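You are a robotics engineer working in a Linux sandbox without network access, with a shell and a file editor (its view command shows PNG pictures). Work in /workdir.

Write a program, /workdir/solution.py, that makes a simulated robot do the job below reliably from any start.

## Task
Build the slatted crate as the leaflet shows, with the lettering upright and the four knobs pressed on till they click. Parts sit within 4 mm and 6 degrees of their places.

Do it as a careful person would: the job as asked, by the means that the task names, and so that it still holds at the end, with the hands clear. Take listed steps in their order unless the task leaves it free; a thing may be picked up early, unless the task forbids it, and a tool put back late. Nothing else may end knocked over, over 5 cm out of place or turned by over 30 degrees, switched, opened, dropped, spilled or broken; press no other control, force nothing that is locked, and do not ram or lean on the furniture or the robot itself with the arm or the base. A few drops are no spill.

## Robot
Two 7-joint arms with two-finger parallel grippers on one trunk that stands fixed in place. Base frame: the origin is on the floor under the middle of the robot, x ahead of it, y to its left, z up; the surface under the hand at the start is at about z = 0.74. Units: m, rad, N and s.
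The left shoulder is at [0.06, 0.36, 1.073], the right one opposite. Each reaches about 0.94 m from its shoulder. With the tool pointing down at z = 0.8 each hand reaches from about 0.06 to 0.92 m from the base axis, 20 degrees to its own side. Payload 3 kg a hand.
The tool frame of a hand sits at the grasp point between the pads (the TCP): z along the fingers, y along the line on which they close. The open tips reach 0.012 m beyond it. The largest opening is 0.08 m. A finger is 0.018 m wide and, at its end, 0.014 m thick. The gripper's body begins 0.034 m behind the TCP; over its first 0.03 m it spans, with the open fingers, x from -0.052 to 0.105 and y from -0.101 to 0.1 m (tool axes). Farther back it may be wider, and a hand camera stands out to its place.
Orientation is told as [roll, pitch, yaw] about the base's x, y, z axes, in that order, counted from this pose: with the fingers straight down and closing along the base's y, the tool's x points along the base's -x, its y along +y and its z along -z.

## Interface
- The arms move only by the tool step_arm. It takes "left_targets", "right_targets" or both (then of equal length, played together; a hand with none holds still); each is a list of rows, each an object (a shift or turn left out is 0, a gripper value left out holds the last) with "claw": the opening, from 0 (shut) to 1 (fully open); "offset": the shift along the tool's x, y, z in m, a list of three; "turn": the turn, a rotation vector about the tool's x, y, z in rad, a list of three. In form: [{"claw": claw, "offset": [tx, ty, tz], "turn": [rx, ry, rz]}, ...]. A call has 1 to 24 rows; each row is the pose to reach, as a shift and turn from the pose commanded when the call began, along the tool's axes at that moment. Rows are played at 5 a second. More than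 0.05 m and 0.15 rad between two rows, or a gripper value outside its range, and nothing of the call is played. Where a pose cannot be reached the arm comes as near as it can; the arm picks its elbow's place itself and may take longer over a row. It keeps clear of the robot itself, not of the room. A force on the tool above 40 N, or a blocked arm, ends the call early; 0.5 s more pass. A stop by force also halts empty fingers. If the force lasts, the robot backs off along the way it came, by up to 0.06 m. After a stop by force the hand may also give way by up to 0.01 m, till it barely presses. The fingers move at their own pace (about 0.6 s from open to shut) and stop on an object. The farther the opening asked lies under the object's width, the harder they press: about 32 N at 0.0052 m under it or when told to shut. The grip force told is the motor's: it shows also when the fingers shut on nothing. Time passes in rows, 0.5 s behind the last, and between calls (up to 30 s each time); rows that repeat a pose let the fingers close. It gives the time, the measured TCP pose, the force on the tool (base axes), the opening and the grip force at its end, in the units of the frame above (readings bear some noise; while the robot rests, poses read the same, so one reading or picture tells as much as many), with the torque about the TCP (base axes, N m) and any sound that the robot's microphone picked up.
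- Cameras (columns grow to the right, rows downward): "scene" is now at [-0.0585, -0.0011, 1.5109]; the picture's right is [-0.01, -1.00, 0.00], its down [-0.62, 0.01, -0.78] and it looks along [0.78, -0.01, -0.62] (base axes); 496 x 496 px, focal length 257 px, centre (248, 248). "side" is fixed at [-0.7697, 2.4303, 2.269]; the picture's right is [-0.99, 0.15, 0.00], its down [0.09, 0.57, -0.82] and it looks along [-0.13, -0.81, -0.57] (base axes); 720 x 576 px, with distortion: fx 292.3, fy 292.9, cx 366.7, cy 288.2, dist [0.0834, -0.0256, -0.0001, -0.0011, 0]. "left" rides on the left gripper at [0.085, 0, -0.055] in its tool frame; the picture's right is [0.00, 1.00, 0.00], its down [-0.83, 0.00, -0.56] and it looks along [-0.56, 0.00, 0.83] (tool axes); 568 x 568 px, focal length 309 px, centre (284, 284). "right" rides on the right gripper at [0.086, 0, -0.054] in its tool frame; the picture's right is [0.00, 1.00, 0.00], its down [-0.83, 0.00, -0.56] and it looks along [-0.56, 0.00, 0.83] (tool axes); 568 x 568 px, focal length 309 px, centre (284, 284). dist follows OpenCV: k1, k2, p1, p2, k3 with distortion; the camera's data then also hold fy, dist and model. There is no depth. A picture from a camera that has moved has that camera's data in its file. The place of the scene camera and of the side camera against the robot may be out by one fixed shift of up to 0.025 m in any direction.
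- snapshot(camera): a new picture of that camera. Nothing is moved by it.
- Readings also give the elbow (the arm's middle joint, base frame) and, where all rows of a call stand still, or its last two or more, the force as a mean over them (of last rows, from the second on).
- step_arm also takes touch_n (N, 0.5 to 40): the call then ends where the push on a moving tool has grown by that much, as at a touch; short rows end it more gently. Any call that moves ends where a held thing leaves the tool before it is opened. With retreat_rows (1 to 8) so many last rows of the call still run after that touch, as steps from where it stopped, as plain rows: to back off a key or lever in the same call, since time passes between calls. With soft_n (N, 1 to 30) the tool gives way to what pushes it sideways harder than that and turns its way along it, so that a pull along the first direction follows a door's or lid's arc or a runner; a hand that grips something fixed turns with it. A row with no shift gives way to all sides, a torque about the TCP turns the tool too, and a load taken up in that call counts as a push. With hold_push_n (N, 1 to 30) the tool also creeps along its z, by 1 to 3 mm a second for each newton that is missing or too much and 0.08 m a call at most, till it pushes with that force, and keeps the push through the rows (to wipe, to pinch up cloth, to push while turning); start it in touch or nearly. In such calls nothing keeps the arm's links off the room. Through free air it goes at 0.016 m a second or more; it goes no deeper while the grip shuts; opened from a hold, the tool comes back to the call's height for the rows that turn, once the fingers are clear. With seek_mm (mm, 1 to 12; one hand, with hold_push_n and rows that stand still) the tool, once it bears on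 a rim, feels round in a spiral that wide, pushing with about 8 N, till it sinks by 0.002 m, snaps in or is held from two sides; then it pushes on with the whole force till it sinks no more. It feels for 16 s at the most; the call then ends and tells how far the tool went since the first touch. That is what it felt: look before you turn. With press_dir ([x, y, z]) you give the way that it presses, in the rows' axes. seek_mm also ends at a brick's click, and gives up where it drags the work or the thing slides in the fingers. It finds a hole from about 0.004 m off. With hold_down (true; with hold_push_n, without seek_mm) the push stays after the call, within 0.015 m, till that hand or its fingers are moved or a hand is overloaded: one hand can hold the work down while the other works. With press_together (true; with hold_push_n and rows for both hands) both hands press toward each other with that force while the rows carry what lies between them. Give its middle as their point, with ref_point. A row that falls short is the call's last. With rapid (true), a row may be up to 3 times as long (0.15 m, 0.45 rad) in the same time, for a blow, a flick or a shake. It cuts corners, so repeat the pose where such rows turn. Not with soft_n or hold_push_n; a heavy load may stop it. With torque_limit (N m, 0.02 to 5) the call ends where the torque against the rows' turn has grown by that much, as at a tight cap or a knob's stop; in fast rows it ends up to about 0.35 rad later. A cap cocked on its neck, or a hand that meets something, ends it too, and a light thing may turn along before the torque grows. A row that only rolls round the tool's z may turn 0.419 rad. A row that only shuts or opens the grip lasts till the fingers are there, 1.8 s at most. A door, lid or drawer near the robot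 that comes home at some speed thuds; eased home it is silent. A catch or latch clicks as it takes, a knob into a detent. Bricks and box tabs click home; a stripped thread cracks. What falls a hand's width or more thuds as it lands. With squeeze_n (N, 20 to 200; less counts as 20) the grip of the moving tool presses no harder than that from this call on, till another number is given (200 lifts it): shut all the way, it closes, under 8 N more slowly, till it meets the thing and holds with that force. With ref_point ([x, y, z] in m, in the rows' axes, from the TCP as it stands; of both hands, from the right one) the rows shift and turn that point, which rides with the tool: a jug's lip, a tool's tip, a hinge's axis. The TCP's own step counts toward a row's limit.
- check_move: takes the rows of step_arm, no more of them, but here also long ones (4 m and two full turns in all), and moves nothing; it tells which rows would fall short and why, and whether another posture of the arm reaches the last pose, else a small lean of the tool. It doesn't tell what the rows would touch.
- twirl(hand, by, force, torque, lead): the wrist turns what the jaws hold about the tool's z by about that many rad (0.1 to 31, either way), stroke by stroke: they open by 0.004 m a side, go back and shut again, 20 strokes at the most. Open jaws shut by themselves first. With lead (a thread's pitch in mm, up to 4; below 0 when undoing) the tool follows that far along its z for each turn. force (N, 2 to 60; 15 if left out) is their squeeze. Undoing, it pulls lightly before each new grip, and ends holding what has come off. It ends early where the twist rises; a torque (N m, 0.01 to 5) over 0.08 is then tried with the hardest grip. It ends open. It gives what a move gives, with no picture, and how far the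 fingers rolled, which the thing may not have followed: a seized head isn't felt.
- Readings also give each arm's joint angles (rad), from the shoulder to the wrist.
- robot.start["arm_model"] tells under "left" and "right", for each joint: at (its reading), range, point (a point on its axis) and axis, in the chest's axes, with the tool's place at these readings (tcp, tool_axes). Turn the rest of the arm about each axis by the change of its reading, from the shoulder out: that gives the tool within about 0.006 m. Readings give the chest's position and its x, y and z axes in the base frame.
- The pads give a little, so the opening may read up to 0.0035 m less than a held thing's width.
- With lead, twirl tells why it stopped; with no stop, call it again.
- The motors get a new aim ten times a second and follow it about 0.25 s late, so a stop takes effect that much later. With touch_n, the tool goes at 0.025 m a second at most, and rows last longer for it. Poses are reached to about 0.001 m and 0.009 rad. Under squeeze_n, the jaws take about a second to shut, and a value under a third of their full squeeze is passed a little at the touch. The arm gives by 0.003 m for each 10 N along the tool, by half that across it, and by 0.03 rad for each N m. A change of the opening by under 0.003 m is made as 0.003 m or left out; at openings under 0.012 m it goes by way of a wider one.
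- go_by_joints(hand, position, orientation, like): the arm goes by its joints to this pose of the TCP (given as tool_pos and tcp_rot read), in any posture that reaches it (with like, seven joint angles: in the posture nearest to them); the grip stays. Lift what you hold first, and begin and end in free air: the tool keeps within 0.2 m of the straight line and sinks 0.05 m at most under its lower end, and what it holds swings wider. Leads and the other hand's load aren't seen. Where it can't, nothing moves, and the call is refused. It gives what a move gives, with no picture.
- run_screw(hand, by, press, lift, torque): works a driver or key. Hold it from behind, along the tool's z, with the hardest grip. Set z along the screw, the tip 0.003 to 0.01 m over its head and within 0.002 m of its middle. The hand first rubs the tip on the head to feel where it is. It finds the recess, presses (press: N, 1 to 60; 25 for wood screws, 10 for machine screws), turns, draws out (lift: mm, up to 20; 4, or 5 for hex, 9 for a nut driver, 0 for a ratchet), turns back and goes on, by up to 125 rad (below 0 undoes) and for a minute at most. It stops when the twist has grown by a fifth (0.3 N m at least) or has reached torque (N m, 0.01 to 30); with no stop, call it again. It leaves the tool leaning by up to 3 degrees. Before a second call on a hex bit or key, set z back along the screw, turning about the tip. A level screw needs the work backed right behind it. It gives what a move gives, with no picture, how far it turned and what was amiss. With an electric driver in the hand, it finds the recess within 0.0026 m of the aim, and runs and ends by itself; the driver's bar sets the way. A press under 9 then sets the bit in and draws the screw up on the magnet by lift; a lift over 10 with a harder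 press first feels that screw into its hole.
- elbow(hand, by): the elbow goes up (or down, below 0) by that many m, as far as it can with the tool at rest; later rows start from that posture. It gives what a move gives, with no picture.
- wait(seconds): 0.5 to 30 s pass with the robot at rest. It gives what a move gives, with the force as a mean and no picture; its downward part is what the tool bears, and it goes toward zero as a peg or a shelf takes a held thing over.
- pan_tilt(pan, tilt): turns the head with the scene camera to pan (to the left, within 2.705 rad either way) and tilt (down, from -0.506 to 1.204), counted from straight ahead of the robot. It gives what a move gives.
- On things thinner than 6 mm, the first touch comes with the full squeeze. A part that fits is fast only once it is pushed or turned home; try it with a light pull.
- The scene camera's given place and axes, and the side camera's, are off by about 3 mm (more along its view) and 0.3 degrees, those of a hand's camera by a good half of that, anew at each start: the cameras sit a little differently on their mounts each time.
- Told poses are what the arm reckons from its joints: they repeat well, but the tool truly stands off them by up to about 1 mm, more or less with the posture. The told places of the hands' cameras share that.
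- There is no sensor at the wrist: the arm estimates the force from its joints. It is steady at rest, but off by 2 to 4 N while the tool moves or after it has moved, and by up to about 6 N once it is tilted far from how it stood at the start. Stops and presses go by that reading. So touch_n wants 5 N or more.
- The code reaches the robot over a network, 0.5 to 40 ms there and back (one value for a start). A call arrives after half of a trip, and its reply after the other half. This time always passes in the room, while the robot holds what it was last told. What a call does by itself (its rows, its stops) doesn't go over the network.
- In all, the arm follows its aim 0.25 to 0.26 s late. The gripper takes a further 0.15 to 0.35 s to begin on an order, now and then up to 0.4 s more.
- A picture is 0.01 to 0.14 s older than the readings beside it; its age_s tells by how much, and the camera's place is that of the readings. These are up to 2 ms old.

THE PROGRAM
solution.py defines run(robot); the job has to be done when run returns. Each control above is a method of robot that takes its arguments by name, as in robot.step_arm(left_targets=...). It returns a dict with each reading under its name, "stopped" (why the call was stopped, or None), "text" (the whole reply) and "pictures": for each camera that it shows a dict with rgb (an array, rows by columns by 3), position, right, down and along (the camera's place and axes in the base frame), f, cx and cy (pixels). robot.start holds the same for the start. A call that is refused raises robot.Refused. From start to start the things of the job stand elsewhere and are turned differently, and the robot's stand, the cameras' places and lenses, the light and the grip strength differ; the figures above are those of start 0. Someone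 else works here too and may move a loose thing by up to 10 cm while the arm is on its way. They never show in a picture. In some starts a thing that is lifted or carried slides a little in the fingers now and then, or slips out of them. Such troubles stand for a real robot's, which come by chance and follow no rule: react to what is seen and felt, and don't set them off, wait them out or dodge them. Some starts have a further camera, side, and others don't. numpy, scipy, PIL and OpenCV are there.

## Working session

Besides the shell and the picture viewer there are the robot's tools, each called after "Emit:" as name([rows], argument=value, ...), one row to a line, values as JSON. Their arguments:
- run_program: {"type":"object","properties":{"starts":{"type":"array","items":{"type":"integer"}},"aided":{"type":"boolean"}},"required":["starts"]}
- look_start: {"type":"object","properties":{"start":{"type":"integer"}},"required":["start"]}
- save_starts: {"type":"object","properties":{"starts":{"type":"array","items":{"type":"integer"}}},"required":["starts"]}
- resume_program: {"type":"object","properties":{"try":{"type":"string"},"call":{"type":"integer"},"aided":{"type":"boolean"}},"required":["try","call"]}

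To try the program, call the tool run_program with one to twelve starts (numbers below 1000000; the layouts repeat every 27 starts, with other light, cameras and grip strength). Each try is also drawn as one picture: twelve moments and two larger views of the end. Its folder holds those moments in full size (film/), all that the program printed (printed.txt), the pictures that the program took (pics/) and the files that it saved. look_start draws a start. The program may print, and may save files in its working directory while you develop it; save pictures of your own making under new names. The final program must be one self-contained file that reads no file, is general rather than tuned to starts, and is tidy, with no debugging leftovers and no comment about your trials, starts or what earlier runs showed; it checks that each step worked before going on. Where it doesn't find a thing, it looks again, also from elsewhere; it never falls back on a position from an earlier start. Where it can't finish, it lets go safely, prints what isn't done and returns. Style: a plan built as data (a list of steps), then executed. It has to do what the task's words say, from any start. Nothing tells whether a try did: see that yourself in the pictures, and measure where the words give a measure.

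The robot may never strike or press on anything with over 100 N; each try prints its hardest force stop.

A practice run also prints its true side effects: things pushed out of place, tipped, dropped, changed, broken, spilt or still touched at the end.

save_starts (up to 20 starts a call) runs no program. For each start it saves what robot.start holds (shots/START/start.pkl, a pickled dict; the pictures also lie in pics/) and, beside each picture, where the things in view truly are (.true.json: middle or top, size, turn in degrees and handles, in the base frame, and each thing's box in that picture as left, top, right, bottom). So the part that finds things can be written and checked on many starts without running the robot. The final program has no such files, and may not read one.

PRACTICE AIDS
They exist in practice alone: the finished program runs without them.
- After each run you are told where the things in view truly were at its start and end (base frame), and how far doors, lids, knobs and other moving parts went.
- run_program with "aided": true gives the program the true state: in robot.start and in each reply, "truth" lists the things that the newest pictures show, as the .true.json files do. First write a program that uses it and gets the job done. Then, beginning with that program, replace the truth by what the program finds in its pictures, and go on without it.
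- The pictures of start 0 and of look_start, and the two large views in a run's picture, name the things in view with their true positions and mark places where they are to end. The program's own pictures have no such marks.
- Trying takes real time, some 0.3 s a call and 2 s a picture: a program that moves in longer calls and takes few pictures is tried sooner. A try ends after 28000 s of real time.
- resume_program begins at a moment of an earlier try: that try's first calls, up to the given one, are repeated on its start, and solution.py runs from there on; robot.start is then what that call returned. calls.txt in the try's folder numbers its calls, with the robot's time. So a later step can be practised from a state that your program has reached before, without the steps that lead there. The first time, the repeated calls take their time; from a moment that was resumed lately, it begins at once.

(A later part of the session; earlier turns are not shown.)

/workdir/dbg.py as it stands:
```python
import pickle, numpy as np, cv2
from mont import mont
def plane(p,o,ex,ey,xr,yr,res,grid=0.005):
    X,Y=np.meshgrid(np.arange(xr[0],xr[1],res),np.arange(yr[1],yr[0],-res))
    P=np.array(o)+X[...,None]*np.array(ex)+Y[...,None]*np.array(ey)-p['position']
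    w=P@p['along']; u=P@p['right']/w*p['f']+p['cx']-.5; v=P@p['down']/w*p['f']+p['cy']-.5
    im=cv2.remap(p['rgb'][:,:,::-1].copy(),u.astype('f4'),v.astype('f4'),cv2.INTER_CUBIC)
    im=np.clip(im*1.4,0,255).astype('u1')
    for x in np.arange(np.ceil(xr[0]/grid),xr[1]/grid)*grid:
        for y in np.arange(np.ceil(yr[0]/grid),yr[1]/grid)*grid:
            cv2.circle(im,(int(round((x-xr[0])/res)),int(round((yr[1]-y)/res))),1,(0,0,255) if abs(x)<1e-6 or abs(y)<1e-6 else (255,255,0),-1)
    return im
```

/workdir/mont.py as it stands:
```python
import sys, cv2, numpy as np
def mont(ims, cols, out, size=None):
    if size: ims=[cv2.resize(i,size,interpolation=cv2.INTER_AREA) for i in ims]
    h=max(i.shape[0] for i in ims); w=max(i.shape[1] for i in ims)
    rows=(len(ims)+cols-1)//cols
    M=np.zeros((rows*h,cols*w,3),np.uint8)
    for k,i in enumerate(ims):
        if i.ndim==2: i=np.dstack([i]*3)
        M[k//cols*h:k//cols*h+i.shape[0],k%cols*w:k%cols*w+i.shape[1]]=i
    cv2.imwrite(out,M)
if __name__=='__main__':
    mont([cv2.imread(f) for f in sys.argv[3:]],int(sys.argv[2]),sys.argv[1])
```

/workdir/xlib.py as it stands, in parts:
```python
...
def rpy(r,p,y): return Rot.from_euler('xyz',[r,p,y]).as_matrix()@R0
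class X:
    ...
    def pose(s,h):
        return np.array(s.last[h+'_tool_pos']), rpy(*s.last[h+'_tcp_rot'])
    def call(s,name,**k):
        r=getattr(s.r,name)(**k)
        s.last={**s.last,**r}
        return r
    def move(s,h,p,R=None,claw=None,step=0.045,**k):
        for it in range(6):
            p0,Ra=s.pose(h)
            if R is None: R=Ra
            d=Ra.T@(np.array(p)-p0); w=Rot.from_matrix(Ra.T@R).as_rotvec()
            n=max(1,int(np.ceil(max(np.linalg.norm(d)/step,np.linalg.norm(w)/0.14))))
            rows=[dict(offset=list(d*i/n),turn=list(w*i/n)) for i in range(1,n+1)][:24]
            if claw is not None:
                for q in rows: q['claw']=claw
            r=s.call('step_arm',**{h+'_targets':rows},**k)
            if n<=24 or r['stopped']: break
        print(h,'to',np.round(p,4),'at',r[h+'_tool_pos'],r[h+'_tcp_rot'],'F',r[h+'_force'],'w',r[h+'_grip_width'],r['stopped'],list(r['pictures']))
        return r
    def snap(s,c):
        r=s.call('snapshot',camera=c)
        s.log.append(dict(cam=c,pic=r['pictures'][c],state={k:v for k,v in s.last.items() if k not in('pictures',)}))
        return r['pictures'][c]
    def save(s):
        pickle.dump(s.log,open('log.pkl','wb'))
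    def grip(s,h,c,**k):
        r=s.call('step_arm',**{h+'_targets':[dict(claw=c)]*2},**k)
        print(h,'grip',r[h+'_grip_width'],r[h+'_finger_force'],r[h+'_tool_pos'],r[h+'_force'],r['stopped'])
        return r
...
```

Emit:
run_program(starts=[24], aided=true)

```text
start 24: the program ran to its end; ended at 63 s after 48 calls; force stops 1, the hardest at 65 N; side effects: none; picture: runs/006_start24/film.png
truly, at the start (base frame, m): slatted crate floor middle [0.664, 0.049, 0.752], turned 94.0 degrees; corner post middle [0.796, -0.166, 0.81], turned -90.0 degrees; corner post middle [0.796, -0.232, 0.81], turned -90.0 degrees; corner post middle [0.796, -0.298, 0.81], turned -90.0 degrees; corner post middle [0.796, -0.364, 0.81], turned -90.0 degrees; long plain slat middle [0.579, 0.391, 0.766], turned -83.0 degrees; long plain slat middle [0.616, 0.396, 0.766], turned -83.0 degrees; long green slat middle [0.654, 0.401, 0.766], turned -83.0 degrees; long green slat middle [0.692, 0.405, 0.766], turned -83.0 degrees; short plain slat middle [0.756, 0.402, 0.766], turned -97.0 degrees; short plain slat middle [0.794, 0.397, 0.766], turned -97.0 degrees; short green slat middle [0.832, 0.392, 0.766], turned -97.0 degrees; short green slat middle [0.869, 0.387, 0.766], turned -97.0 degrees; carrying bar middle [0.623, -0.249, 0.746], turned -84.0 degrees; carrying bar middle [0.938, -0.446, 0.746], turned 80.0 degrees; post knob middle [0.861, -0.214, 0.75], turned -27.0 degrees
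truly, at the end (base frame, m): slatted crate floor middle [0.664, 0.049, 0.752], turned 94.0 degrees; corner post middle [0.798, -0.168, 0.81], turned -93.0 degrees; corner post middle [0.794, -0.233, 0.81], turned -94.0 degrees; corner post middle [0.79, -0.299, 0.81], turned -93.0 degrees; corner post middle [0.785, -0.365, 0.81], turned -94.0 degrees; long plain slat middle [0.579, 0.391, 0.766], turned -83.0 degrees; long plain slat middle [0.616, 0.396, 0.766], turned -83.0 degrees; long green slat middle [0.654, 0.401, 0.766], turned -83.0 degrees; long green slat middle [0.692, 0.405, 0.766], turned -83.0 degrees; short plain slat middle [0.756, 0.402, 0.766], turned -97.0 degrees; short plain slat middle [0.794, 0.397, 0.766], turned -97.0 degrees; short green slat middle [0.832, 0.392, 0.766], turned -97.0 degrees; short green slat middle [0.869, 0.387, 0.766], turned -97.0 degrees; carrying bar middle [0.623, -0.249, 0.746], turned -84.0 degrees; carrying bar middle [0.938, -0.446, 0.746], turned 80.0 degrees; post knob middle [0.861, -0.214, 0.75], turned -27.0 degrees
cp_rot: [0.0, 0.0, 0.0]
left_force: [-1.0, -0.4, 0.8]
left_wrist_torque: [-0.13, -0.08, 0.12]
left_grip_width: 0.08
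left_finger_force: 0.0
left_joint angles: [0.052, -0.37, 0.068, 2.436, 0.028, 1.075, 0.103]
left_elbow: [0.0222, 0.3559, 1.3971]
right_tool_pos: [0.9348, -0.459, 0.7736]
right_tcp_rot: [0.002, -0.792, -0.105]
right_force: [-1.6, -2.6, -1.3]
right_wrist_torque: [0.13, -0.19, 0.32]
right_grip_width: 0.0
right_finger_force: 0.1
right_joint angles: [-0.19, 1.421, 0.112, 0.848, -0.302, 0.087, 0.173]
right_elbow: [0.3809, -0.4129, 1.039]
right joints allow a turn about the tool's z of: [2.618, -4.189]
chest position: [0.0001, 0.0001, 1.0731]
chest axes: [[1.0, 0.0, 0.0], [0.0, 1.0, 0.0], [0.0, 0.0, 1.0]]
head pan, tilt: [0.033, 0.623]
stops so far: 1, the hardest at 65 N
stopped in row 1 (right hand): the force on the tool changed by as much as was asked; the commanded pose now lies on the row's line, as far along as the tool got
right to [ 0.9348 -0.459   0.7726] at [0.9349, -0.4594, 0.7734] [0.002, -0.79, -0.101] F [-1.6, -3.5, 0.2] w 0.0 None []
right to [ 0.9149 -0.4594  0.7734] at [0.9153, -0.459, 0.7733] [0.0, -0.788, -0.101] F [1.6, -3.4, 1.1] w 0.0 None []
[([0.623, -0.249, 0.746], -84.0, 0), ([0.938, -0.446, 0.746], 80.0, 0)]
right to [ 0.8953 -0.459   0.7733] at [0.8949, -0.4598, 0.7732] [0.002, -0.789, -0.105] F [-0.1, -2.4, 0.0] w 0.0 None []
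[([0.623, -0.249, 0.746], -84.0, 0), ([0.938, -0.446, 0.746], 80.0, 0)]
t: 60.8
left_tool_pos: [0.4845, 0.3066, 1.08]
left_tcp_rot: [0.0, 0.0, 0.0]
left_force: [-1.0, -2.2, 1.1]
left_wrist_torque: [0.11, -0.01, 0.04]
left_grip_width: 0.08
left_finger_force: 0.0
left_joint angles: [0.052, -0.37, 0.068, 2.436, 0.028, 1.075, 0.103]
left_elbow: [0.0222, 0.3559, 1.3971]
right_tool_pos: [0.8665, -0.4598, 0.7726]
right_tcp_rot: [0.002, -0.784, -0.105]
right_force: [4.5, -3.1, 4.9]
right_wrist_torque: [0.51, 0.47, 0.23]
right_grip_width: 0.0
right_finger_force: 0.0
right_joint angles: [-0.152, 1.143, -0.023, 1.395, -0.304, -0.188, 0.272]
right_elbow: [0.3781, -0.411, 1.129]
right joints allow a turn about the tool's z of: [3.316, -4.887]
chest position: [0.0001, 0.0002, 1.0731]
chest axes: [[1.0, 0.0, 0.0], [0.0, 1.0, -0.0001], [0.0, 0.0001, 1.0]]
head pan, tilt: [0.033, 0.623]
stops so far: 1, the hardest at 65 N
[([0.623, -0.249, 0.746], -84.0, 0), ([0.938, -0.446, 0.746], 80.0, 0)]
right to [ 0.8665 -0.4598  0.9226] at [0.8641, -0.4619, 0.9175] [0.002, -0.792, -0.105] F [-1.8, -2.2, -1.6] w 0.0 None []
```

```bash
cd /workdir; grep  ' err \|^right to\|grip \|stop\|sound\|^\[\|push\|reach\|right_joint' runs/006_start24/printed.txt | cut -c1-220
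```

```text
right to [ 0.62 -0.2   1.  ] at [0.6202, -0.2003, 1.0006] [0.0, 0.0, -0.002] F [0.1, 1.1, -1.4] w 0.08 None []
still [0. 0. 0.] err [-0.1  0.7 -0.1] [ 0.  0. -2.] [-0.166, 0.197, 0.463, 2.03, -0.108, 0.937, 0.354] [0.0, 0.6, -1.0] 5.0
still [0. 0. 0.] err [-0.1  0.6 -0.2] [ 0.  0. -2.] [-0.166, 0.197, 0.463, 2.03, -0.108, 0.937, 0.354] [0.1, 0.5, -1.0] 5.7
still [0. 0. 0.] err [-0.1  0.6 -0.1] [ 0.  0. -2.] [-0.166, 0.197, 0.463, 2.03, -0.108, 0.937, 0.354] [0.1, 0.5, -1.1] 6.4
tiny [0.3 0.  0. ] err [-0.4  0.6 -0.1] [ 0.  0. -2.] [-0.166, 0.197, 0.463, 2.03, -0.108, 0.937, 0.354] [0.1, 0.4, -1.1] 7.1
tiny [0.3 0.  0. ] err [-0.7  0.6 -0.1] [ 0.  0. -2.] [-0.166, 0.197, 0.463, 2.03, -0.108, 0.937, 0.354] [0.1, 0.6, -1.2] 7.8
tiny [0.3 0.  0. ] err [0.1 0.7 0. ] [ 0.  0. -2.] [-0.166, 0.199, 0.463, 2.026, -0.11, 0.937, 0.354] [-0.2, 0.6, -1.3] 8.5
tiny [0.3 0.  0. ] err [-0.3  0.7  0. ] [ 0.  0. -2.] [-0.166, 0.199, 0.463, 2.026, -0.11, 0.937, 0.354] [-0.3, 0.4, -1.3] 9.2
tiny [0.3 0.  0. ] err [-0.6  0.7  0. ] [ 0.  0. -2.] [-0.166, 0.199, 0.463, 2.026, -0.11, 0.937, 0.354] [-0.3, 0.6, -1.3] 9.9
tiny [0.3 0.  0. ] err [ 0.1  0.8 -0.2] [ 0.  0. -2.] [-0.166, 0.202, 0.463, 2.023, -0.112, 0.939, 0.356] [-0.6, 1.0, -1.3] 10.6
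tiny [0.3 0.  0. ] err [-0.3  0.7 -0.2] [ 0.  0. -2.] [-0.166, 0.202, 0.463, 2.023, -0.112, 0.939, 0.356] [-0.6, 0.9, -1.3] 11.3
tiny [0.3 0.  0. ] err [-0.6  0.7 -0.2] [ 0.  0. -2.] [-0.166, 0.202, 0.463, 2.023, -0.112, 0.939, 0.356] [-0.7, 1.0, -1.3] 12.1
small [ 0.  0. -2.] err [-0.5  0.7 -0.4] [ 0.  0. -2.] [-0.164, 0.206, 0.461, 2.025, -0.113, 0.934, 0.356] [-0.4, 0.5, -0.2] 12.8
small [ 0.  0. -2.] err [-0.5  0.6 -0.5] [ 0.  0. -2.] [-0.164, 0.208, 0.461, 2.028, -0.115, 0.93, 0.358] [-0.3, 0.4, 0.3] 13.5
small [ 0.  0. -2.] err [-0.8  0.8 -0.7] [0. 0. 0.] [-0.162, 0.211, 0.459, 2.03, -0.117, 0.925, 0.36] [-0.2, 0.3, 0.4] 14.2
small [ 0.  0. -2.] err [ 0.1  0.8 -1.1] [0. 0. 0.] [-0.162, 0.216, 0.459, 2.03, -0.12, 0.92, 0.361] [-0.4, 0.3, 0.8] 14.9
small [ 0.  0. -2.] err [ 0.1  0.6 -0.3] [ 0.  0. -2.] [-0.162, 0.218, 0.457, 2.032, -0.12, 0.916, 0.361] [-1.0, 0.5, 0.9] 15.6
small [ 0.  0. -2.] err [ 0.   0.7 -0.4] [ 0.  0. -2.] [-0.161, 0.222, 0.457, 2.033, -0.122, 0.913, 0.363] [-0.6, -0.2, 1.3] 16.3
big [ 0.  0. 40.] err [ 0.3  0.5 -0.5] [ 0. -2. -2.] [-0.166, 0.168, 0.463, 1.991, -0.087, 1.002, 0.34] [0.9, 0.8, -1.6] 17.0
big [  0.   0. -40.] err [-0.5  1.3  0.2] [ 0. -2.  0.] [-0.154, 0.22, 0.45, 2.033, -0.12, 0.913, 0.361] [0.0, 0.4, -0.1] 17.7
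big [ 0.  0. 40.] err [ 0.3  0.3 -0.5] [ 0. -2. -2.] [-0.159, 0.166, 0.454, 1.991, -0.086, 1.002, 0.337] [0.4, -0.3, -0.8] 18.4
big [  0.   0. -40.] err [-0.5  1.4  0.1] [ 0. -2. -2.] [-0.197, 0.225, 0.497, 2.032, -0.134, 0.915, 0.374] [0.9, -0.2, 0.1] 19.2
bighold [ 0.  0. 40.] err [-0.1  0.4 -0.4] [ 0.  0. -2.] [-0.202, 0.171, 0.501, 1.99, -0.096, 1.004, 0.346] [1.3, -1.0, -0.5] 21.1
bighold [  0.   0. -40.] err [ 0.1  0.6 -0.4] [ 0.  0. -2.] [-0.188, 0.225, 0.487, 2.033, -0.133, 0.913, 0.368] [1.5, -0.3, 0.2] 23.0
bighold [ 0.  0. 40.] err [ 0.2  1.2 -0.3] [ 0.  0. -2.] [-0.194, 0.171, 0.492, 1.99, -0.096, 1.004, 0.346] [0.4, 0.2, -0.4] 24.9
bighold [  0.   0. -40.] err [ 0.   0.8 -0.3] [0. 0. 0.] [-0.182, 0.223, 0.48, 2.033, -0.129, 0.913, 0.368] [1.0, -0.6, -0.4] 26.8
slow [ 0.  0. 40.] err [-0.3  1.1  0.1] [ 0. -2.  0.] [-0.185, 0.169, 0.483, 1.99, -0.093, 1.004, 0.344] [0.8, -0.3, -2.1] 29.3
slow [  0.   0. -40.] err [-0.4  0.8 -0.9] [0. 0. 0.] [-0.173, 0.223, 0.471, 2.035, -0.127, 0.911, 0.367] [0.5, 0.1, 1.0] 31.8
slow [ 0.  0. 40.] err [-0.1  0.8 -0.4] [ 0. -2. -2.] [-0.178, 0.169, 0.475, 1.99, -0.091, 1.002, 0.342] [0.1, -0.2, -1.8] 34.3
slow [  0.   0. -40.] err [-0.4  1.  -0.4] [0. 0. 0.] [-0.166, 0.222, 0.463, 2.033, -0.124, 0.913, 0.365] [0.3, -0.8, 1.7] 36.8
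touch [ 0.  0. 40.] err [-0.4  1.  -0.5] [ 0. -2. -2.] [-0.169, 0.168, 0.468, 1.99, -0.089, 1.002, 0.34] [1.3, -0.9, -1.9] 39.4
touch [  0.   0. -40.] err [-0.4  1.  -0.2] [0. 0. 0.] [-0.157, 0.22, 0.454, 2.035, -0.122, 0.913, 0.363] [0.0, 0.1, 0.7] 41.9
touch [ 0.  0. 40.] err [ 0.   0.9 -0.3] [ 0. -2. -2.] [-0.162, 0.168, 0.459, 1.99, -0.087, 1.002, 0.34] [0.2, -0.6, -1.4] 44.4
touch [  0.   0. -40.] err [-0.2  1.  -0.4] [0. 0. 0.] [-0.15, 0.22, 0.447, 2.033, -0.119, 0.913, 0.361] [0.7, 0.0, 2.0] 46.9
right to [ 0.8  -0.45  0.98] at [0.8, -0.4483, 0.9799] [-0.004, -0.4, -0.094] F [0.0, -2.7, -0.7] w 0.0 None []
right to [ 0.92 -0.46  0.95] at [0.92, -0.4603, 0.9518] [0.003, -0.696, -0.106] F [-2.1, -2.8, -0.7] w 0.0 None []
right to [ 0.93 -0.46  0.8 ] at [0.9321, -0.4597, 0.8012] [0.003, -0.804, -0.104] F [-1.0, -3.4, -1.0] w 0.0 None []
right_joint angles: [-0.197, 1.316, 0.099, 0.981, -0.312, 0.049, 0.197]
[([0.623, -0.249, 0.746], -84.0, 0), ([0.938, -0.446, 0.746], 80.0, 0)]
right to [ 0.937 -0.46   0.775] at [0.935, -0.459, 0.7741] [0.002, -0.794, -0.105] F [-1.8, -2.3, -0.7] w 0.0093 stopped in row 1 (right hand): the force on the tool passed its limit at 65 N (the readings are from after 
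right_joint angles: [-0.19, 1.421, 0.112, 0.848, -0.3, 0.087, 0.173]
stops so far: 1, the hardest at 65 N
stopped in row 1 (right hand): the force on the tool passed its limit at 65 N (the readings are from after the stop); the commanded pose is now the measured one
right to [ 0.937 -0.46   0.755] at [0.9348, -0.459, 0.7736] [0.002, -0.792, -0.105] F [-1.6, -2.6, -1.3] w 0.0 stopped in row 1 (right hand): the force on the tool changed by as much as was asked; the commanded pose now 
right_joint angles: [-0.19, 1.421, 0.112, 0.848, -0.302, 0.087, 0.173]
stops so far: 1, the hardest at 65 N
stopped in row 1 (right hand): the force on the tool changed by as much as was asked; the commanded pose now lies on the row's line, as far along as the tool got
right to [ 0.9348 -0.459   0.7726] at [0.9349, -0.4594, 0.7734] [0.002, -0.79, -0.101] F [-1.6, -3.5, 0.2] w 0.0 None []
right to [ 0.9149 -0.4594  0.7734] at [0.9153, -0.459, 0.7733] [0.0, -0.788, -0.101] F [1.6, -3.4, 1.1] w 0.0 None []
[([0.623, -0.249, 0.746], -84.0, 0), ([0.938, -0.446, 0.746], 80.0, 0)]
right to [ 0.8953 -0.459   0.7733] at [0.8949, -0.4598, 0.7732] [0.002, -0.789, -0.105] F [-0.1, -2.4, 0.0] w 0.0 None []
[([0.623, -0.249, 0.746], -84.0, 0), ([0.938, -0.446, 0.746], 80.0, 0)]
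right_joint angles: [-0.152, 1.143, -0.023, 1.395, -0.304, -0.188, 0.272]
stops so far: 1, the hardest at 65 N
[([0.623, -0.249, 0.746], -84.0, 0), ([0.938, -0.446, 0.746], 80.0, 0)]
right to [ 0.8665 -0.4598  0.9226] at [0.8641, -0.4619, 0.9175] [0.002, -0.792, -0.105] F [-1.8, -2.2, -1.6] w 0.0 None []
```

```bash
cd /workdir; cat xlib.py - > solution.py <<'E'
def run(robot):
    x=X(robot)
    x.move('right',[0.5,-0.2,1.0],rpy(0,0,0))
    x.move('left',[0.5,0.30,1.05],rpy(0,0,-1.57))
    x.move('left',[0.47,0.02,1.16],rpy(0,-0.97,-1.57)); x.snap('left')
    x.move('right',[0.5,-0.2,1.0],rpy(0,0,1.57)); x.snap('left')
    x.move('right',[0.47,-0.15,1.07],rpy(0,0,1.57),claw=0.3); x.snap('left')
    x.move('right',[0.43,-0.15,1.07],rpy(0,0,3.14)); x.snap('left')
    x.move('left',[0.35,0.25,1.25],rpy(0,-0.97,-1.57)); x.snap('left')
    x.save()
E
```

```text
(no output)
```

Emit:
run_program(starts=[0], aided=true)

```text
start 0: the program ran to its end; ended at 15 s after 12 calls; force stops 0; side effects: none; picture: runs/007_start0/film.png
truly, at the start (base frame, m): slatted crate floor middle [0.729, 0.048, 0.752], turned -92.0 degrees; corner post middle [0.773, -0.152, 0.81], turned -89.0 degrees; corner post middle [0.774, -0.218, 0.81], turned -89.0 degrees; corner post middle [0.775, -0.284, 0.81], turned -89.0 degrees; corner post middle [0.775, -0.35, 0.81], turned -89.0 degrees; long plain slat middle [0.578, 0.348, 0.766], turned -101.0 degrees; long plain slat middle [0.615, 0.341, 0.766], turned -101.0 degrees; long green slat middle [0.653, 0.334, 0.766], turned -101.0 degrees; long green slat middle [0.69, 0.327, 0.766], turned -101.0 degrees; short plain slat middle [0.76, 0.385, 0.766], turned -85.0 degrees; short plain slat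 middle [0.797, 0.389, 0.766], turned -85.0 degrees; short green slat middle [0.835, 0.392, 0.766], turned -85.0 degrees; short green slat middle [0.873, 0.396, 0.766], turned -85.0 degrees; carrying bar middle [0.594, -0.412, 0.746], turned 42.0 degrees; carrying bar middle [0.661, -0.202, 0.746], turned -92.0 degrees; post knob middle [0.596, 0.113, 0.75], turned -15.0 degrees
truly, at the end (base frame, m): slatted crate floor middle [0.729, 0.048, 0.752], turned -92.0 degrees; corner post middle [0.773, -0.152, 0.81], turned -89.0 degrees; corner post middle [0.774, -0.218, 0.81], turned -89.0 degrees; corner post middle [0.775, -0.284, 0.81], turned -89.0 degrees; corner post middle [0.775, -0.35, 0.81], turned -89.0 degrees; long plain slat middle [0.578, 0.348, 0.766], turned -101.0 degrees; long plain slat middle [0.615, 0.341, 0.766], turned -101.0 degrees; long green slat middle [0.653, 0.334, 0.766], turned -101.0 degrees; long green slat middle [0.69, 0.327, 0.766], turned -101.0 degrees; short plain slat middle [0.76, 0.385, 0.766], turned -85.0 degrees; short plain slat middle [0.797, 0.389, 0.766], turned -85.0 degrees; short green slat middle [0.835, 0.392, 0.766], turned -85.0 degrees; short green slat middle [0.873, 0.396, 0.766], turned -85.0 degrees; carrying bar middle [0.594, -0.412, 0.746], turned 42.0 degrees; carrying bar middle [0.661, -0.202, 0.746], turned -92.0 degrees; post knob middle [0.596, 0.113, 0.75], turned -15.0 degrees
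right to [ 0.5 -0.2  1. ] at [0.4996, -0.2, 1.0002] [0.0, 0.0, 0.0] F [-0.5, -0.5, -1.1] w 0.08 None []
left to [0.5  0.3  1.05] at [0.4999, 0.3004, 1.0502] [0.004, 0.0, -1.569] F [-1.3, 0.3, -0.3] w 0.08 None []
left to [0.47 0.02 1.16] at [0.4698, 0.0194, 1.1601] [0.0, -0.969, -1.567] F [-0.7, 0.0, 1.1] w 0.08 None []
right to [ 0.5 -0.2  1. ] at [0.5001, -0.1995, 1.0001] [0.002, 0.002, 1.574] F [0.5, 0.2, 0.4] w 0.08 None []
right to [ 0.47 -0.15  1.07] at [0.47, -0.15, 1.0695] [-0.002, 0.004, 1.571] F [-0.3, -0.3, 0.1] w 0.0238 None []
right to [ 0.43 -0.15  1.07] at [0.4295, -0.1499, 1.07] [-0.007, 0.0, 3.14] F [0.5, 0.6, 0.2] w 0.0238 None []
left to [0.35 0.25 1.25] at [0.3517, 0.2509, 1.2502] [-0.009, -0.972, -1.566] F [-1.0, 0.2, -0.3] w 0.08 None []
```

```bash
cd /workdir; python3 - <<'E'
from dbg import *
from xlib import rpy
L=pickle.load(open('runs/007_start0/log.pkl','rb'))
o=[]
for i,ax in ((0,0),(1,1),(3,0)):
    s=L[i]['state']; t=np.array(s['right_tool_pos']); R=rpy(*s['right_tcp_rot'])
    o.append(plane(L[i]['pic'],t,R[:,ax],-R[:,2],(-.13,.14),(-.03,.26),0.0005,0.02))
s=L[2]['state']; t=np.array(s['right_tool_pos']); R=rpy(*s['right_tcp_rot'])
o.append(plane(L[2]['pic'],t,R[:,1],-R[:,2],(-.054,.054),(-.03,.086),0.0002,0.01))
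s=L[4]['state']; t=np.array(s['right_tool_pos']); R=rpy(*s['right_tcp_rot'])
o.append(plane(L[4]['pic'],t,R[:,0],-R[:,2],(-.4,.14),(-.06,.52),0.001,0.05))
s=L[3]['state']; t=np.array(s['right_tool_pos']); R=rpy(*s['right_tcp_rot'])
o.append(plane(L[3]['pic'],t,R[:,0],-R[:,2],(-.054,.108),(-.03,.144),0.0003,0.01))
mont(o,3,'tmp/a.png')
E
```

```text
(no output)
```

View /workdir/tmp/a.png

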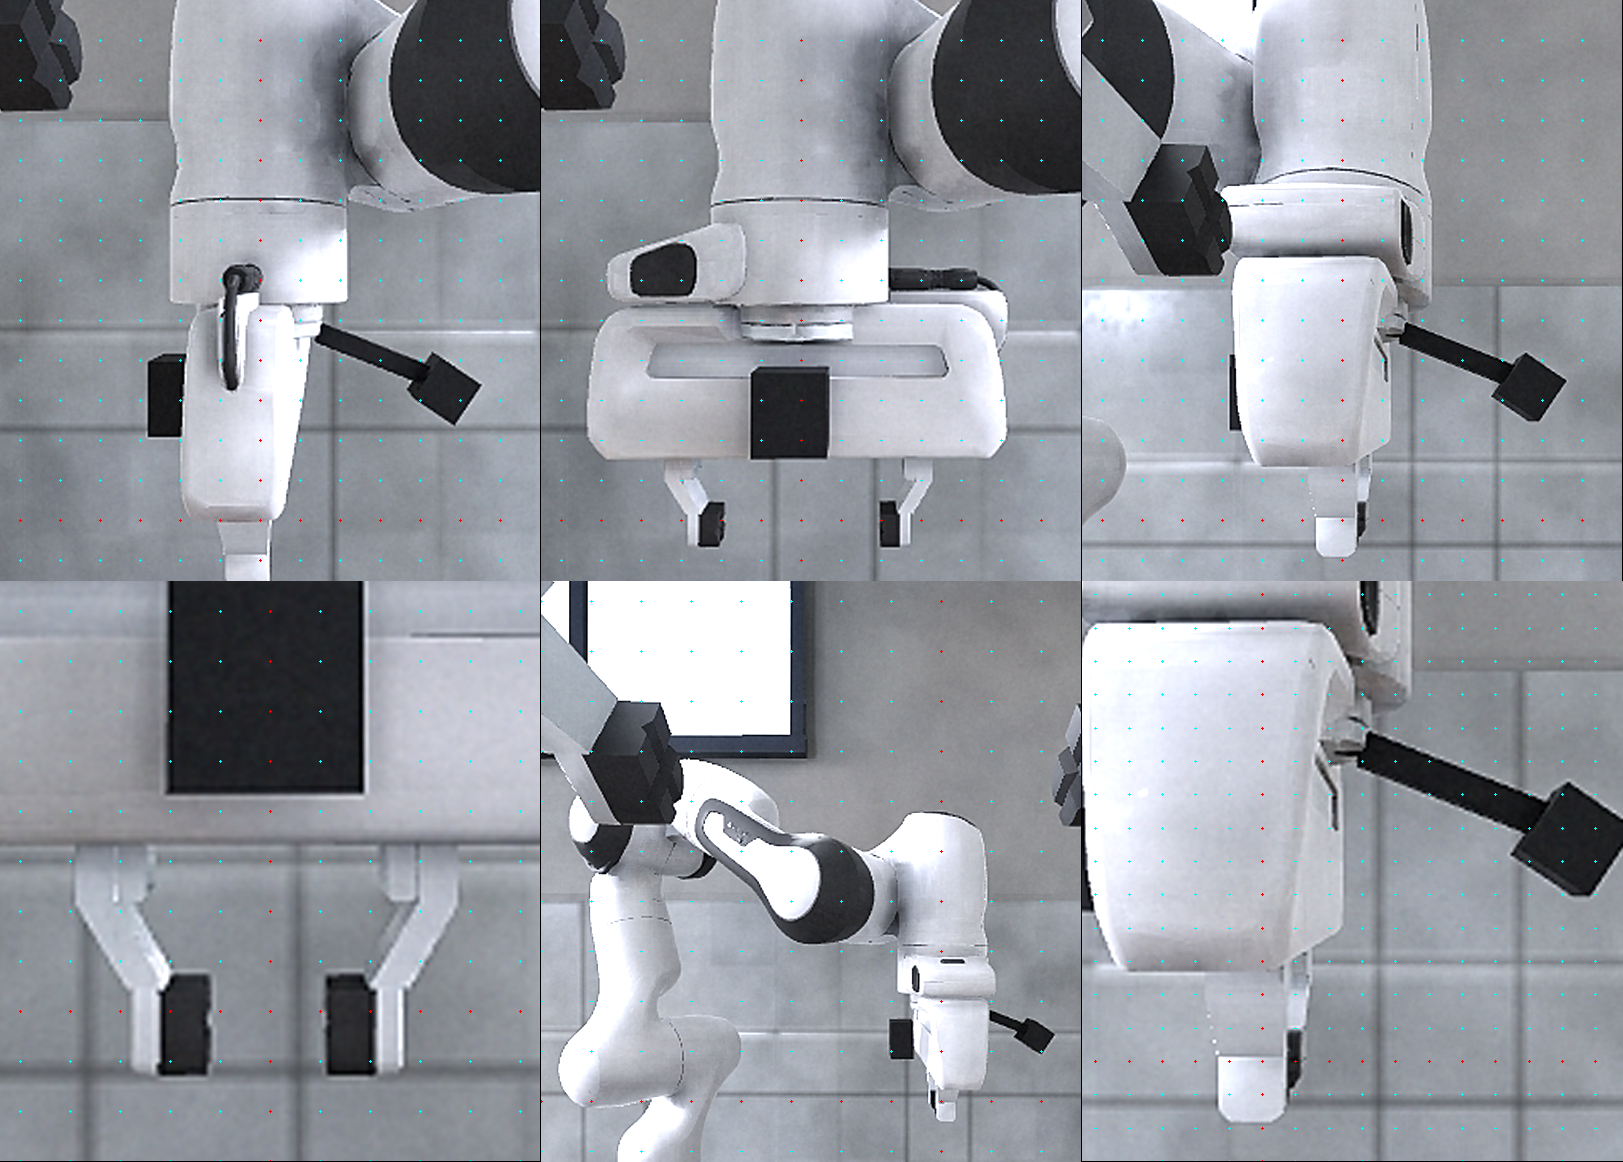

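```bash
cd /workdir; sed "s/        print(h,'to'/        if r['stopped']: print(h,'to'/; s/        print(h,'grip'.*//" xlib.py | cat - /dev/fd/3 3<<'E' > solution.py
def run(robot):
    x=X(robot)
    def T(): return x.last['truth']
    ref=[np.array(t['centre']) for t in T()]
    def others(tag,k):
        if len(T())!=len(ref): print('EV count',len(T())); return
        for i,t in enumerate(T()):
            if i!=k and np.linalg.norm(t['centre']-ref[i])>0.006:
                print('EV',tag,x.last['t'],t['name'],ref[i],t['centre'],t['yaw'],t['tilt']); ref[i]=np.array(t['centre'])
    for k in (2,1,4,6,3,5):
        h='right' if k<4 else 'left'
        t=T()[k]; dz=0.036 if k<4 else 0.012
        for it in range(2):
            t=T()[k]; c=np.array(t['centre'])+[0,0,dz]
            R=rpy(0,0,np.radians(t['yaw']+(90 if k<4 else 0)))
            x.move(h,c+[0,0,0.08],R,claw=0.6 if k<4 else 0.3); others('approach%d'%k,-1)
        x.move(h,c,R,touch_n=10); others('down%d'%k,-1)
        x.grip(h,0)
        def rel():
            p,Q=x.pose(h); t=T()[k]; return Q.T@(t['centre']-p)
        r0=rel()
        for j,d in enumerate(([0,0,0.05],[0,0,0.15],[-0.1,0,0.15],[-0.1,-0.1*np.sign(c[1]),0.15],[0,0,0.15],[0,0,0.05])):
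            r=x.move(h,c+d,R); others('carry',k)
            if np.linalg.norm(rel()-r0)>0.002 or T()[k]['tilt']>1:
                print('EV slip',k,j,r['t'],np.round((rel()-r0)*1e3),T()[k],r[h+'_grip_width'],r['stopped']); r0=rel()
            if r[h+'_grip_width']<0.002 or r['stopped']:
                x.call('wait',seconds=2); x.snap('scene'); print('EV lost',T()[k],[l for l in r['text'].split('\n') if not l.startswith(('left_','right_','chest','head'))]); return
        x.move(h,c,R,touch_n=8); x.grip(h,0.6 if k<4 else 0.3); x.move(h,c+[0,0,0.1],R)
E
```

```text
(no output)
```

Emit:
run_program(starts=[1,2,3,4,5,6], aided=true)

```text
start 1: the program ran to its end; ended at 52 s after 33 calls; force stops 0; side effects: none; picture: runs/008_start1/film.png
truly, at the start (base frame, m): slatted crate floor middle [0.653, 0.123, 0.752], turned 80.0 degrees; corner post middle [0.796, -0.066, 0.81], turned -90.0 degrees; corner post middle [0.796, -0.132, 0.81], turned -90.0 degrees; corner post middle [0.796, -0.198, 0.81], turned -90.0 degrees; corner post middle [0.796, -0.264, 0.81], turned -90.0 degrees; long plain slat middle [0.574, 0.454, 0.766], turned -97.0 degrees; long plain slat middle [0.612, 0.45, 0.766], turned -97.0 degrees; long green slat middle [0.65, 0.445, 0.766], turned -97.0 degrees; long green slat middle [0.688, 0.44, 0.766], turned -97.0 degrees; short plain slat middle [0.789, 0.481, 0.766], turned -104.0 degrees; short plain slat middle [0.825, 0.471, 0.766], turned -104.0 degrees; short green slat middle [0.862, 0.462, 0.766], turned -104.0 degrees; short green slat middle [0.899, 0.452, 0.766], turned -104.0 degrees; carrying bar middle [0.654, -0.324, 0.746], turned 84.0 degrees; carrying bar middle [0.853, -0.371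, 0.746], turned 165.0 degrees; post knob middle [0.733, -0.141, 0.75], turned 79.0 degrees
truly, at the end (base frame, m): slatted crate floor middle [0.653, 0.123, 0.752], turned 80.0 degrees; corner post middle [0.796, -0.066, 0.81], turned -90.0 degrees; corner post middle [0.795, -0.133, 0.81], turned -90.0 degrees; corner post middle [0.796, -0.198, 0.81], turned -90.0 degrees; corner post middle [0.796, -0.264, 0.81], turned -90.0 degrees; long plain slat middle [0.574, 0.454, 0.766], turned -97.0 degrees; long plain slat middle [0.612, 0.45, 0.766], turned -97.0 degrees; long green slat middle [0.65, 0.445, 0.766], turned -97.0 degrees; long green slat middle [0.688, 0.44, 0.766], turned -97.0 degrees; short plain slat middle [0.789, 0.481, 0.766], turned -104.0 degrees; short plain slat middle [0.825, 0.471, 0.766], turned -104.0 degrees; short green slat middle [0.862, 0.462, 0.766], turned -104.0 degrees; short green slat middle [0.899, 0.452, 0.766], turned -104.0 degrees; carrying bar middle [0.654, -0.324, 0.746], turned 84.0 degrees; carrying bar middle [0.853, -0.371, 0.746], turned 165.0 degrees; post knob middle [0.733, -0.141, 0.75], turned 79.0 degrees
EV lost {'name': 'corner post', 'centre': [0.796, -0.264, 0.81], 'size': [0.026, 0.026, 0.134], 'yaw': -90.0, 'tilt': 0, 'foot_top_z': [0.743, 0.877]} ['t: 49.0', 'left hand out of reach, approached as far as the arm can: row 1 (row 1: the arm would meet the other arm; short by 0.042 m and 0.087 rad)', "left joints allow a turn about the tool's z of: [0.873, -0.349]"]

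start 2: the program ran to its end; ended at 49 s after 33 calls; force stops 0; side effects: none; picture: runs/008_start2/film.png
truly, at the start (base frame, m): slatted crate floor middle [0.716, 0.139, 0.752], turned -84.0 degrees; corner post middle [0.796, -0.116, 0.81], turned -90.0 degrees; corner post middle [0.796, -0.182, 0.81], turned -90.0 degrees; corner post middle [0.796, -0.248, 0.81], turned -90.0 degrees; corner post middle [0.796, -0.314, 0.81], turned -90.0 degrees; long plain slat middle [0.586, 0.419, 0.766], turned -85.0 degrees; long plain slat middle [0.623, 0.423, 0.766], turned -85.0 degrees; long green slat middle [0.661, 0.426, 0.766], turned -85.0 degrees; long green slat middle [0.699, 0.429, 0.766], turned -85.0 degrees; short plain slat middle [0.824, 0.449, 0.766], turned -102.0 degrees; short plain slat middle [0.861, 0.44, 0.766], turned -102.0 degrees; short green slat middle [0.898, 0.432, 0.766], turned -102.0 degrees; short green slat middle [0.935, 0.424, 0.766], turned -102.0 degrees; carrying bar middle [0.579, -0.266, 0.746], turned 46.0 degrees; carrying bar middle [0.714, -0.148, 0.746], turned -102.0 degrees; post knob middle [0.561, 0.05, 0.75], turned -112.0 degrees
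truly, at the end (base frame, m): slatted crate floor middle [0.716, 0.139, 0.752], turned -84.0 degrees; corner post middle [0.795, -0.117, 0.81], turned -90.0 degrees; corner post middle [0.796, -0.181, 0.81], turned -90.0 degrees; corner post middle [0.796, -0.248, 0.81], turned -90.0 degrees; corner post middle [0.796, -0.314, 0.81], turned -90.0 degrees; long plain slat middle [0.586, 0.419, 0.766], turned -85.0 degrees; long plain slat middle [0.623, 0.423, 0.766], turned -85.0 degrees; long green slat middle [0.661, 0.426, 0.766], turned -85.0 degrees; long green slat middle [0.699, 0.429, 0.766], turned -85.0 degrees; short plain slat middle [0.824, 0.449, 0.766], turned -102.0 degrees; short plain slat middle [0.861, 0.44, 0.766], turned -102.0 degrees; short green slat middle [0.898, 0.432, 0.766], turned -102.0 degrees; short green slat middle [0.935, 0.424, 0.766], turned -102.0 degrees; carrying bar middle [0.579, -0.266, 0.746], turned 46.0 degrees; carrying bar middle [0.714, -0.148, 0.746], turned -102.0 degrees; post knob middle [0.561, 0.05, 0.75], turned -112.0 degrees
EV lost {'name': 'corner post', 'centre': [0.796, -0.314, 0.81], 'size': [0.026, 0.026, 0.134], 'yaw': -90.0, 'tilt': 0, 'foot_top_z': [0.743, 0.877]} ['t: 46.3', 'left hand out of reach, approached as far as the arm can: row 1 (row 1: the arm would meet the other arm; short by 0.04 m and 0.087 rad)', "left joints allow a turn about the tool's z of: [3.665, -2.443]"]

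start 3: the program ran to its end; ended at 46 s after 33 calls; force stops 0; side effects: none; picture: runs/008_start3/film.png
truly, at the start (base frame, m): slatted crate floor middle [0.673, 0.097, 0.752], turned -178.0 degrees; corner post middle [0.797, -0.11, 0.81], turned -91.0 degrees; corner post middle [0.796, -0.176, 0.81], turned -91.0 degrees; corner post middle [0.795, -0.242, 0.81], turned -91.0 degrees; corner post middle [0.793, -0.308, 0.81], turned -91.0 degrees; long plain slat middle [0.583, 0.426, 0.766], turned -84.0 degrees; long plain slat middle [0.621, 0.429, 0.766], turned -84.0 degrees; long green slat middle [0.659, 0.433, 0.766], turned -84.0 degrees; long green slat middle [0.696, 0.437, 0.766], turned -84.0 degrees; short plain slat middle [0.832, 0.427, 0.766], turned -83.0 degrees; short plain slat middle [0.869, 0.431, 0.766], turned -83.0 degrees; short green slat middle [0.907, 0.436, 0.766], turned -83.0 degrees; short green slat middle [0.945, 0.441, 0.766], turned -83.0 degrees; carrying bar middle [0.653, -0.189, 0.746], turned -101.0 degrees; carrying bar middle [0.719, -0.211, 0.746], turned -92.0 degrees; post knob middle [0.857, -0.216, 0.75], turned 45.0 degrees
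truly, at the end (base frame, m): slatted crate floor middle [0.673, 0.097, 0.752], turned -178.0 degrees; corner post middle [0.797, -0.111, 0.81], turned -91.0 degrees; corner post middle [0.795, -0.177, 0.81], turned -91.0 degrees; corner post middle [0.795, -0.242, 0.81], turned -91.0 degrees; corner post middle [0.793, -0.308, 0.81], turned -91.0 degrees; long plain slat middle [0.583, 0.426, 0.766], turned -84.0 degrees; long plain slat middle [0.621, 0.429, 0.766], turned -84.0 degrees; long green slat middle [0.659, 0.433, 0.766], turned -84.0 degrees; long green slat middle [0.696, 0.437, 0.766], turned -84.0 degrees; short plain slat middle [0.832, 0.427, 0.766], turned -83.0 degrees; short plain slat middle [0.869, 0.431, 0.766], turned -83.0 degrees; short green slat middle [0.907, 0.436, 0.766], turned -83.0 degrees; short green slat middle [0.945, 0.441, 0.766], turned -83.0 degrees; carrying bar middle [0.653, -0.189, 0.746], turned -101.0 degrees; carrying bar middle [0.719, -0.211, 0.746], turned -92.0 degrees; post knob middle [0.857, -0.216, 0.75], turned 45.0 degrees
EV lost {'name': 'corner post', 'centre': [0.793, -0.308, 0.81], 'size': [0.026, 0.026, 0.134], 'yaw': -91.0, 'tilt': 0, 'foot_top_z': [0.743, 0.877]} ['t: 43.6', 'left hand out of reach, approached as far as the arm can: row 1 (row 1: the arm would meet the other arm; short by 0.041 m and 0.105 rad)', "left joints allow a turn about the tool's z of: [1.571, -2.269]"]

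start 4: the program ran to its end; ended at 50 s after 33 calls; force stops 0; side effects: none; picture: runs/008_start4/film.png
truly, at the start (base frame, m): slatted crate floor middle [0.722, 0.088, 0.752], turned -87.0 degrees; corner post middle [0.796, -0.166, 0.81], turned -90.0 degrees; corner post middle [0.796, -0.232, 0.81], turned -90.0 degrees; corner post middle [0.796, -0.298, 0.81], turned -90.0 degrees; corner post middle [0.796, -0.364, 0.81], turned -90.0 degrees; long plain slat middle [0.581, 0.38, 0.766], turned -88.0 degrees; long plain slat middle [0.619, 0.381, 0.766], turned -88.0 degrees; long green slat middle [0.657, 0.383, 0.766], turned -88.0 degrees; long green slat middle [0.695, 0.384, 0.766], turned -88.0 degrees; short plain slat middle [0.802, 0.362, 0.766], turned -88.0 degrees; short plain slat middle [0.84, 0.363, 0.766], turned -88.0 degrees; short green slat middle [0.878, 0.364, 0.766], turned -88.0 degrees; short green slat middle [0.916, 0.366, 0.766], turned -88.0 degrees; carrying bar middle [0.617, -0.434, 0.746], turned -43.0 degrees; carrying bar middle [0.627, -0.233, 0.746], turned 33.0 degrees; post knob middle [0.631, -0.133, 0.75], turned 74.0 degrees
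truly, at the end (base frame, m): slatted crate floor middle [0.722, 0.088, 0.752], turned -87.0 degrees; corner post middle [0.797, -0.167, 0.81], turned -90.0 degrees; corner post middle [0.795, -0.232, 0.81], turned -90.0 degrees; corner post middle [0.796, -0.298, 0.81], turned -90.0 degrees; corner post middle [0.796, -0.364, 0.81], turned -90.0 degrees; long plain slat middle [0.581, 0.38, 0.766], turned -88.0 degrees; long plain slat middle [0.619, 0.381, 0.766], turned -88.0 degrees; long green slat middle [0.657, 0.383, 0.766], turned -88.0 degrees; long green slat middle [0.695, 0.384, 0.766], turned -88.0 degrees; short plain slat middle [0.802, 0.362, 0.766], turned -88.0 degrees; short plain slat middle [0.84, 0.363, 0.766], turned -88.0 degrees; short green slat middle [0.878, 0.364, 0.766], turned -88.0 degrees; short green slat middle [0.916, 0.366, 0.766], turned -88.0 degrees; carrying bar middle [0.617, -0.434, 0.746], turned -43.0 degrees; carrying bar middle [0.627, -0.233, 0.746], turned 33.0 degrees; post knob middle [0.631, -0.133, 0.75], turned 74.0 degrees
EV lost {'name': 'corner post', 'centre': [0.796, -0.364, 0.81], 'size': [0.026, 0.026, 0.134], 'yaw': -90.0, 'tilt': 0, 'foot_top_z': [0.743, 0.877]} ['t: 47.4', 'left hand out of reach, approached as far as the arm can: row 1 (row 1: the arm would meet the other arm; short by 0.043 m and 0.105 rad)', "left joints allow a turn about the tool's z of: [1.222, 0.0]"]

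start 5: the program ran to its end; ended at 51 s after 33 calls; force stops 0; side effects: none; picture: runs/008_start5/film.png
truly, at the start (base frame, m): slatted crate floor middle [0.705, 0.078, 0.752], turned -91.0 degrees; corner post middle [0.757, -0.181, 0.81], turned -96.0 degrees; corner post middle [0.75, -0.246, 0.81], turned -96.0 degrees; corner post middle [0.743, -0.312, 0.81], turned -96.0 degrees; corner post middle [0.736, -0.378, 0.81], turned -96.0 degrees; long plain slat middle [0.566, 0.339, 0.766], turned -93.0 degrees; long plain slat middle [0.604, 0.337, 0.766], turned -93.0 degrees; long green slat middle [0.642, 0.334, 0.766], turned -93.0 degrees; long green slat middle [0.68, 0.332, 0.766], turned -93.0 degrees; short plain slat middle [0.743, 0.388, 0.766], turned -91.0 degrees; short plain slat middle [0.781, 0.387, 0.766], turned -91.0 degrees; short green slat middle [0.819, 0.386, 0.766], turned -91.0 degrees; short green slat middle [0.857, 0.386, 0.766], turned -91.0 degrees; carrying bar middle [0.662, -0.273, 0.746], turned -89.0 degrees; carrying bar middle [0.617, -0.18, 0.746], turned 90.0 degrees; post knob middle [0.691, -0.089, 0.75], turned -88.0 degrees
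truly, at the end (base frame, m): slatted crate floor middle [0.705, 0.078, 0.752], turned -91.0 degrees; corner post middle [0.757, -0.181, 0.81], turned -96.0 degrees; corner post middle [0.75, -0.246, 0.81], turned -96.0 degrees; corner post middle [0.743, -0.312, 0.81], turned -96.0 degrees; corner post middle [0.736, -0.378, 0.81], turned -96.0 degrees; long plain slat middle [0.566, 0.339, 0.766], turned -93.0 degrees; long plain slat middle [0.604, 0.337, 0.766], turned -93.0 degrees; long green slat middle [0.642, 0.334, 0.766], turned -93.0 degrees; long green slat middle [0.68, 0.332, 0.766], turned -93.0 degrees; short plain slat middle [0.743, 0.388, 0.766], turned -91.0 degrees; short plain slat middle [0.781, 0.387, 0.766], turned -91.0 degrees; short green slat middle [0.819, 0.386, 0.766], turned -91.0 degrees; short green slat middle [0.857, 0.386, 0.766], turned -91.0 degrees; carrying bar middle [0.662, -0.273, 0.746], turned -89.0 degrees; carrying bar middle [0.617, -0.18, 0.746], turned 90.0 degrees; post knob middle [0.691, -0.089, 0.75], turned -88.0 degrees
EV lost {'name': 'corner post', 'centre': [0.736, -0.378, 0.81], 'size': [0.026, 0.026, 0.134], 'yaw': -96.0, 'tilt': 0, 'foot_top_z': [0.743, 0.877]} ['t: 48.2', 'left hand out of reach, approached as far as the arm can: row 1 (row 1: the arm would meet the other arm; short by 0.041 m and 0.087 rad)', "left joints allow a turn about the tool's z of: [3.665, -0.349]"]

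start 6: the program ran to its end; ended at 45 s after 33 calls; force stops 0; side effects: none; picture: runs/008_start6/film.png
truly, at the start (base frame, m): slatted crate floor middle [0.661, 0.058, 0.752], turned -40.0 degrees; corner post middle [0.783, -0.14, 0.81], turned -109.0 degrees; corner post middle [0.762, -0.203, 0.81], turned -109.0 degrees; corner post middle [0.74, -0.266, 0.81], turned -109.0 degrees; corner post middle [0.719, -0.328, 0.81], turned -109.0 degrees; long plain slat middle [0.565, 0.376, 0.766], turned -76.0 degrees; long plain slat middle [0.602, 0.385, 0.766], turned -76.0 degrees; long green slat middle [0.638, 0.394, 0.766], turned -76.0 degrees; long green slat middle [0.675, 0.403, 0.766], turned -76.0 degrees; short plain slat middle [0.781, 0.378, 0.766], turned -77.0 degrees; short plain slat middle [0.818, 0.387, 0.766], turned -77.0 degrees; short green slat middle [0.855, 0.395, 0.766], turned -77.0 degrees; short green slat middle [0.892, 0.403, 0.766], turned -77.0 degrees; carrying bar middle [0.901, -0.385, 0.746], turned -68.0 degrees; carrying bar middle [0.633, -0.404, 0.746], turned 81.0 degrees; post knob middle [0.643, -0.275, 0.75], turned -82.0 degrees
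truly, at the end (base frame, m): slatted crate floor middle [0.661, 0.058, 0.752], turned -40.0 degrees; corner post middle [0.782, -0.142, 0.81], turned -109.0 degrees; corner post middle [0.762, -0.203, 0.81], turned -108.0 degrees; corner post middle [0.74, -0.266, 0.81], turned -109.0 degrees; corner post middle [0.719, -0.328, 0.81], turned -109.0 degrees; long plain slat middle [0.565, 0.376, 0.766], turned -76.0 degrees; long plain slat middle [0.602, 0.385, 0.766], turned -76.0 degrees; long green slat middle [0.638, 0.394, 0.766], turned -76.0 degrees; long green slat middle [0.675, 0.403, 0.766], turned -76.0 degrees; short plain slat middle [0.781, 0.378, 0.766], turned -77.0 degrees; short plain slat middle [0.818, 0.387, 0.766], turned -77.0 degrees; short green slat middle [0.855, 0.395, 0.766], turned -77.0 degrees; short green slat middle [0.892, 0.403, 0.766], turned -77.0 degrees; carrying bar middle [0.901, -0.385, 0.746], turned -68.0 degrees; carrying bar middle [0.633, -0.404, 0.746], turned 81.0 degrees; post knob middle [0.643, -0.275, 0.75], turned -82.0 degrees
EV lost {'name': 'corner post', 'centre': [0.719, -0.328, 0.81], 'size': [0.026, 0.026, 0.134], 'yaw': -109.0, 'tilt': 0, 'foot_top_z': [0.743, 0.877]} ['t: 42.8', 'left hand out of reach, approached as far as the arm can: row 1 (row 1: the arm would meet the other arm; short by 0.042 m and 0.122 rad)', "left joints allow a turn about the tool's z of: [0.698, -0.349]"]
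```

```bash
cd /workdir; cat xlib.py - > solution.py <<'E'
def tr(x,n):
    print([ (t['centre'],t['yaw'],t['tilt']) for t in x.last['truth'] if n in t['name']][-1:],x.last['right_joint angles'])
def run(robot):
    x=X(robot)
    h='right'
    def ori(t,yaw=np.pi-0.1,az=-0.1): return Rot.from_rotvec(t*np.array([np.sin(az),-np.cos(az),0])).as_matrix()@rpy(0,0,yaw)
    x.move(h,[0.6,-0.45,1.0],rpy(0,0,1.5),claw=0)
    x.move(h,[0.7,-0.45,1.0],ori(0.2))
    x.move(h,[0.90,-0.46,0.95],ori(0.6)); x.snap(h)
    R=ori(0.75)
    x.move(h,[0.93,-0.46,0.80],R); tr(x,'bar')
    x.move(h,[0.936,-0.46,0.78],R,step=0.005);tr(x,'bar'); x.snap(h)
    def rel(d,n,**k):
        d=R.T@np.array(d)
        r=x.call('step_arm',right_targets=[dict(offset=list(d*i/n)) for i in range(1,n+1)],**k); print('rel',r[h+'_tool_pos'],r[h+'_force'],r['stopped'],[l for l in r['text'].split('\n') if 'reach' in l]); tr(x,'bar')
    for i in range(5): rel([0.004,0,0],2)
    rel([-0.02,0,0],4)
    rel([0,0,-0.02],10,touch_n=5)
    rel([0,0,-0.001],1)
    rel([-0.01,0,0],5)
    rel([-0.01,0,0],5)
    rel([0,0,-0.001],1)
    rel([-0.01,0,0],5)
    rel([-0.01,0,0],1)
    rel([0,0,-0.001],1)
    rel([-0.01,0,0],5)
    rel([-0.02,0,0],10,hold_push_n=5,press_dir=list(R.T@[0,0,-1]))
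    rel([0,0,0.1],3); x.snap(h)
    x.save()
    print('.\n'*900)
E
```

```text
(no output)
```

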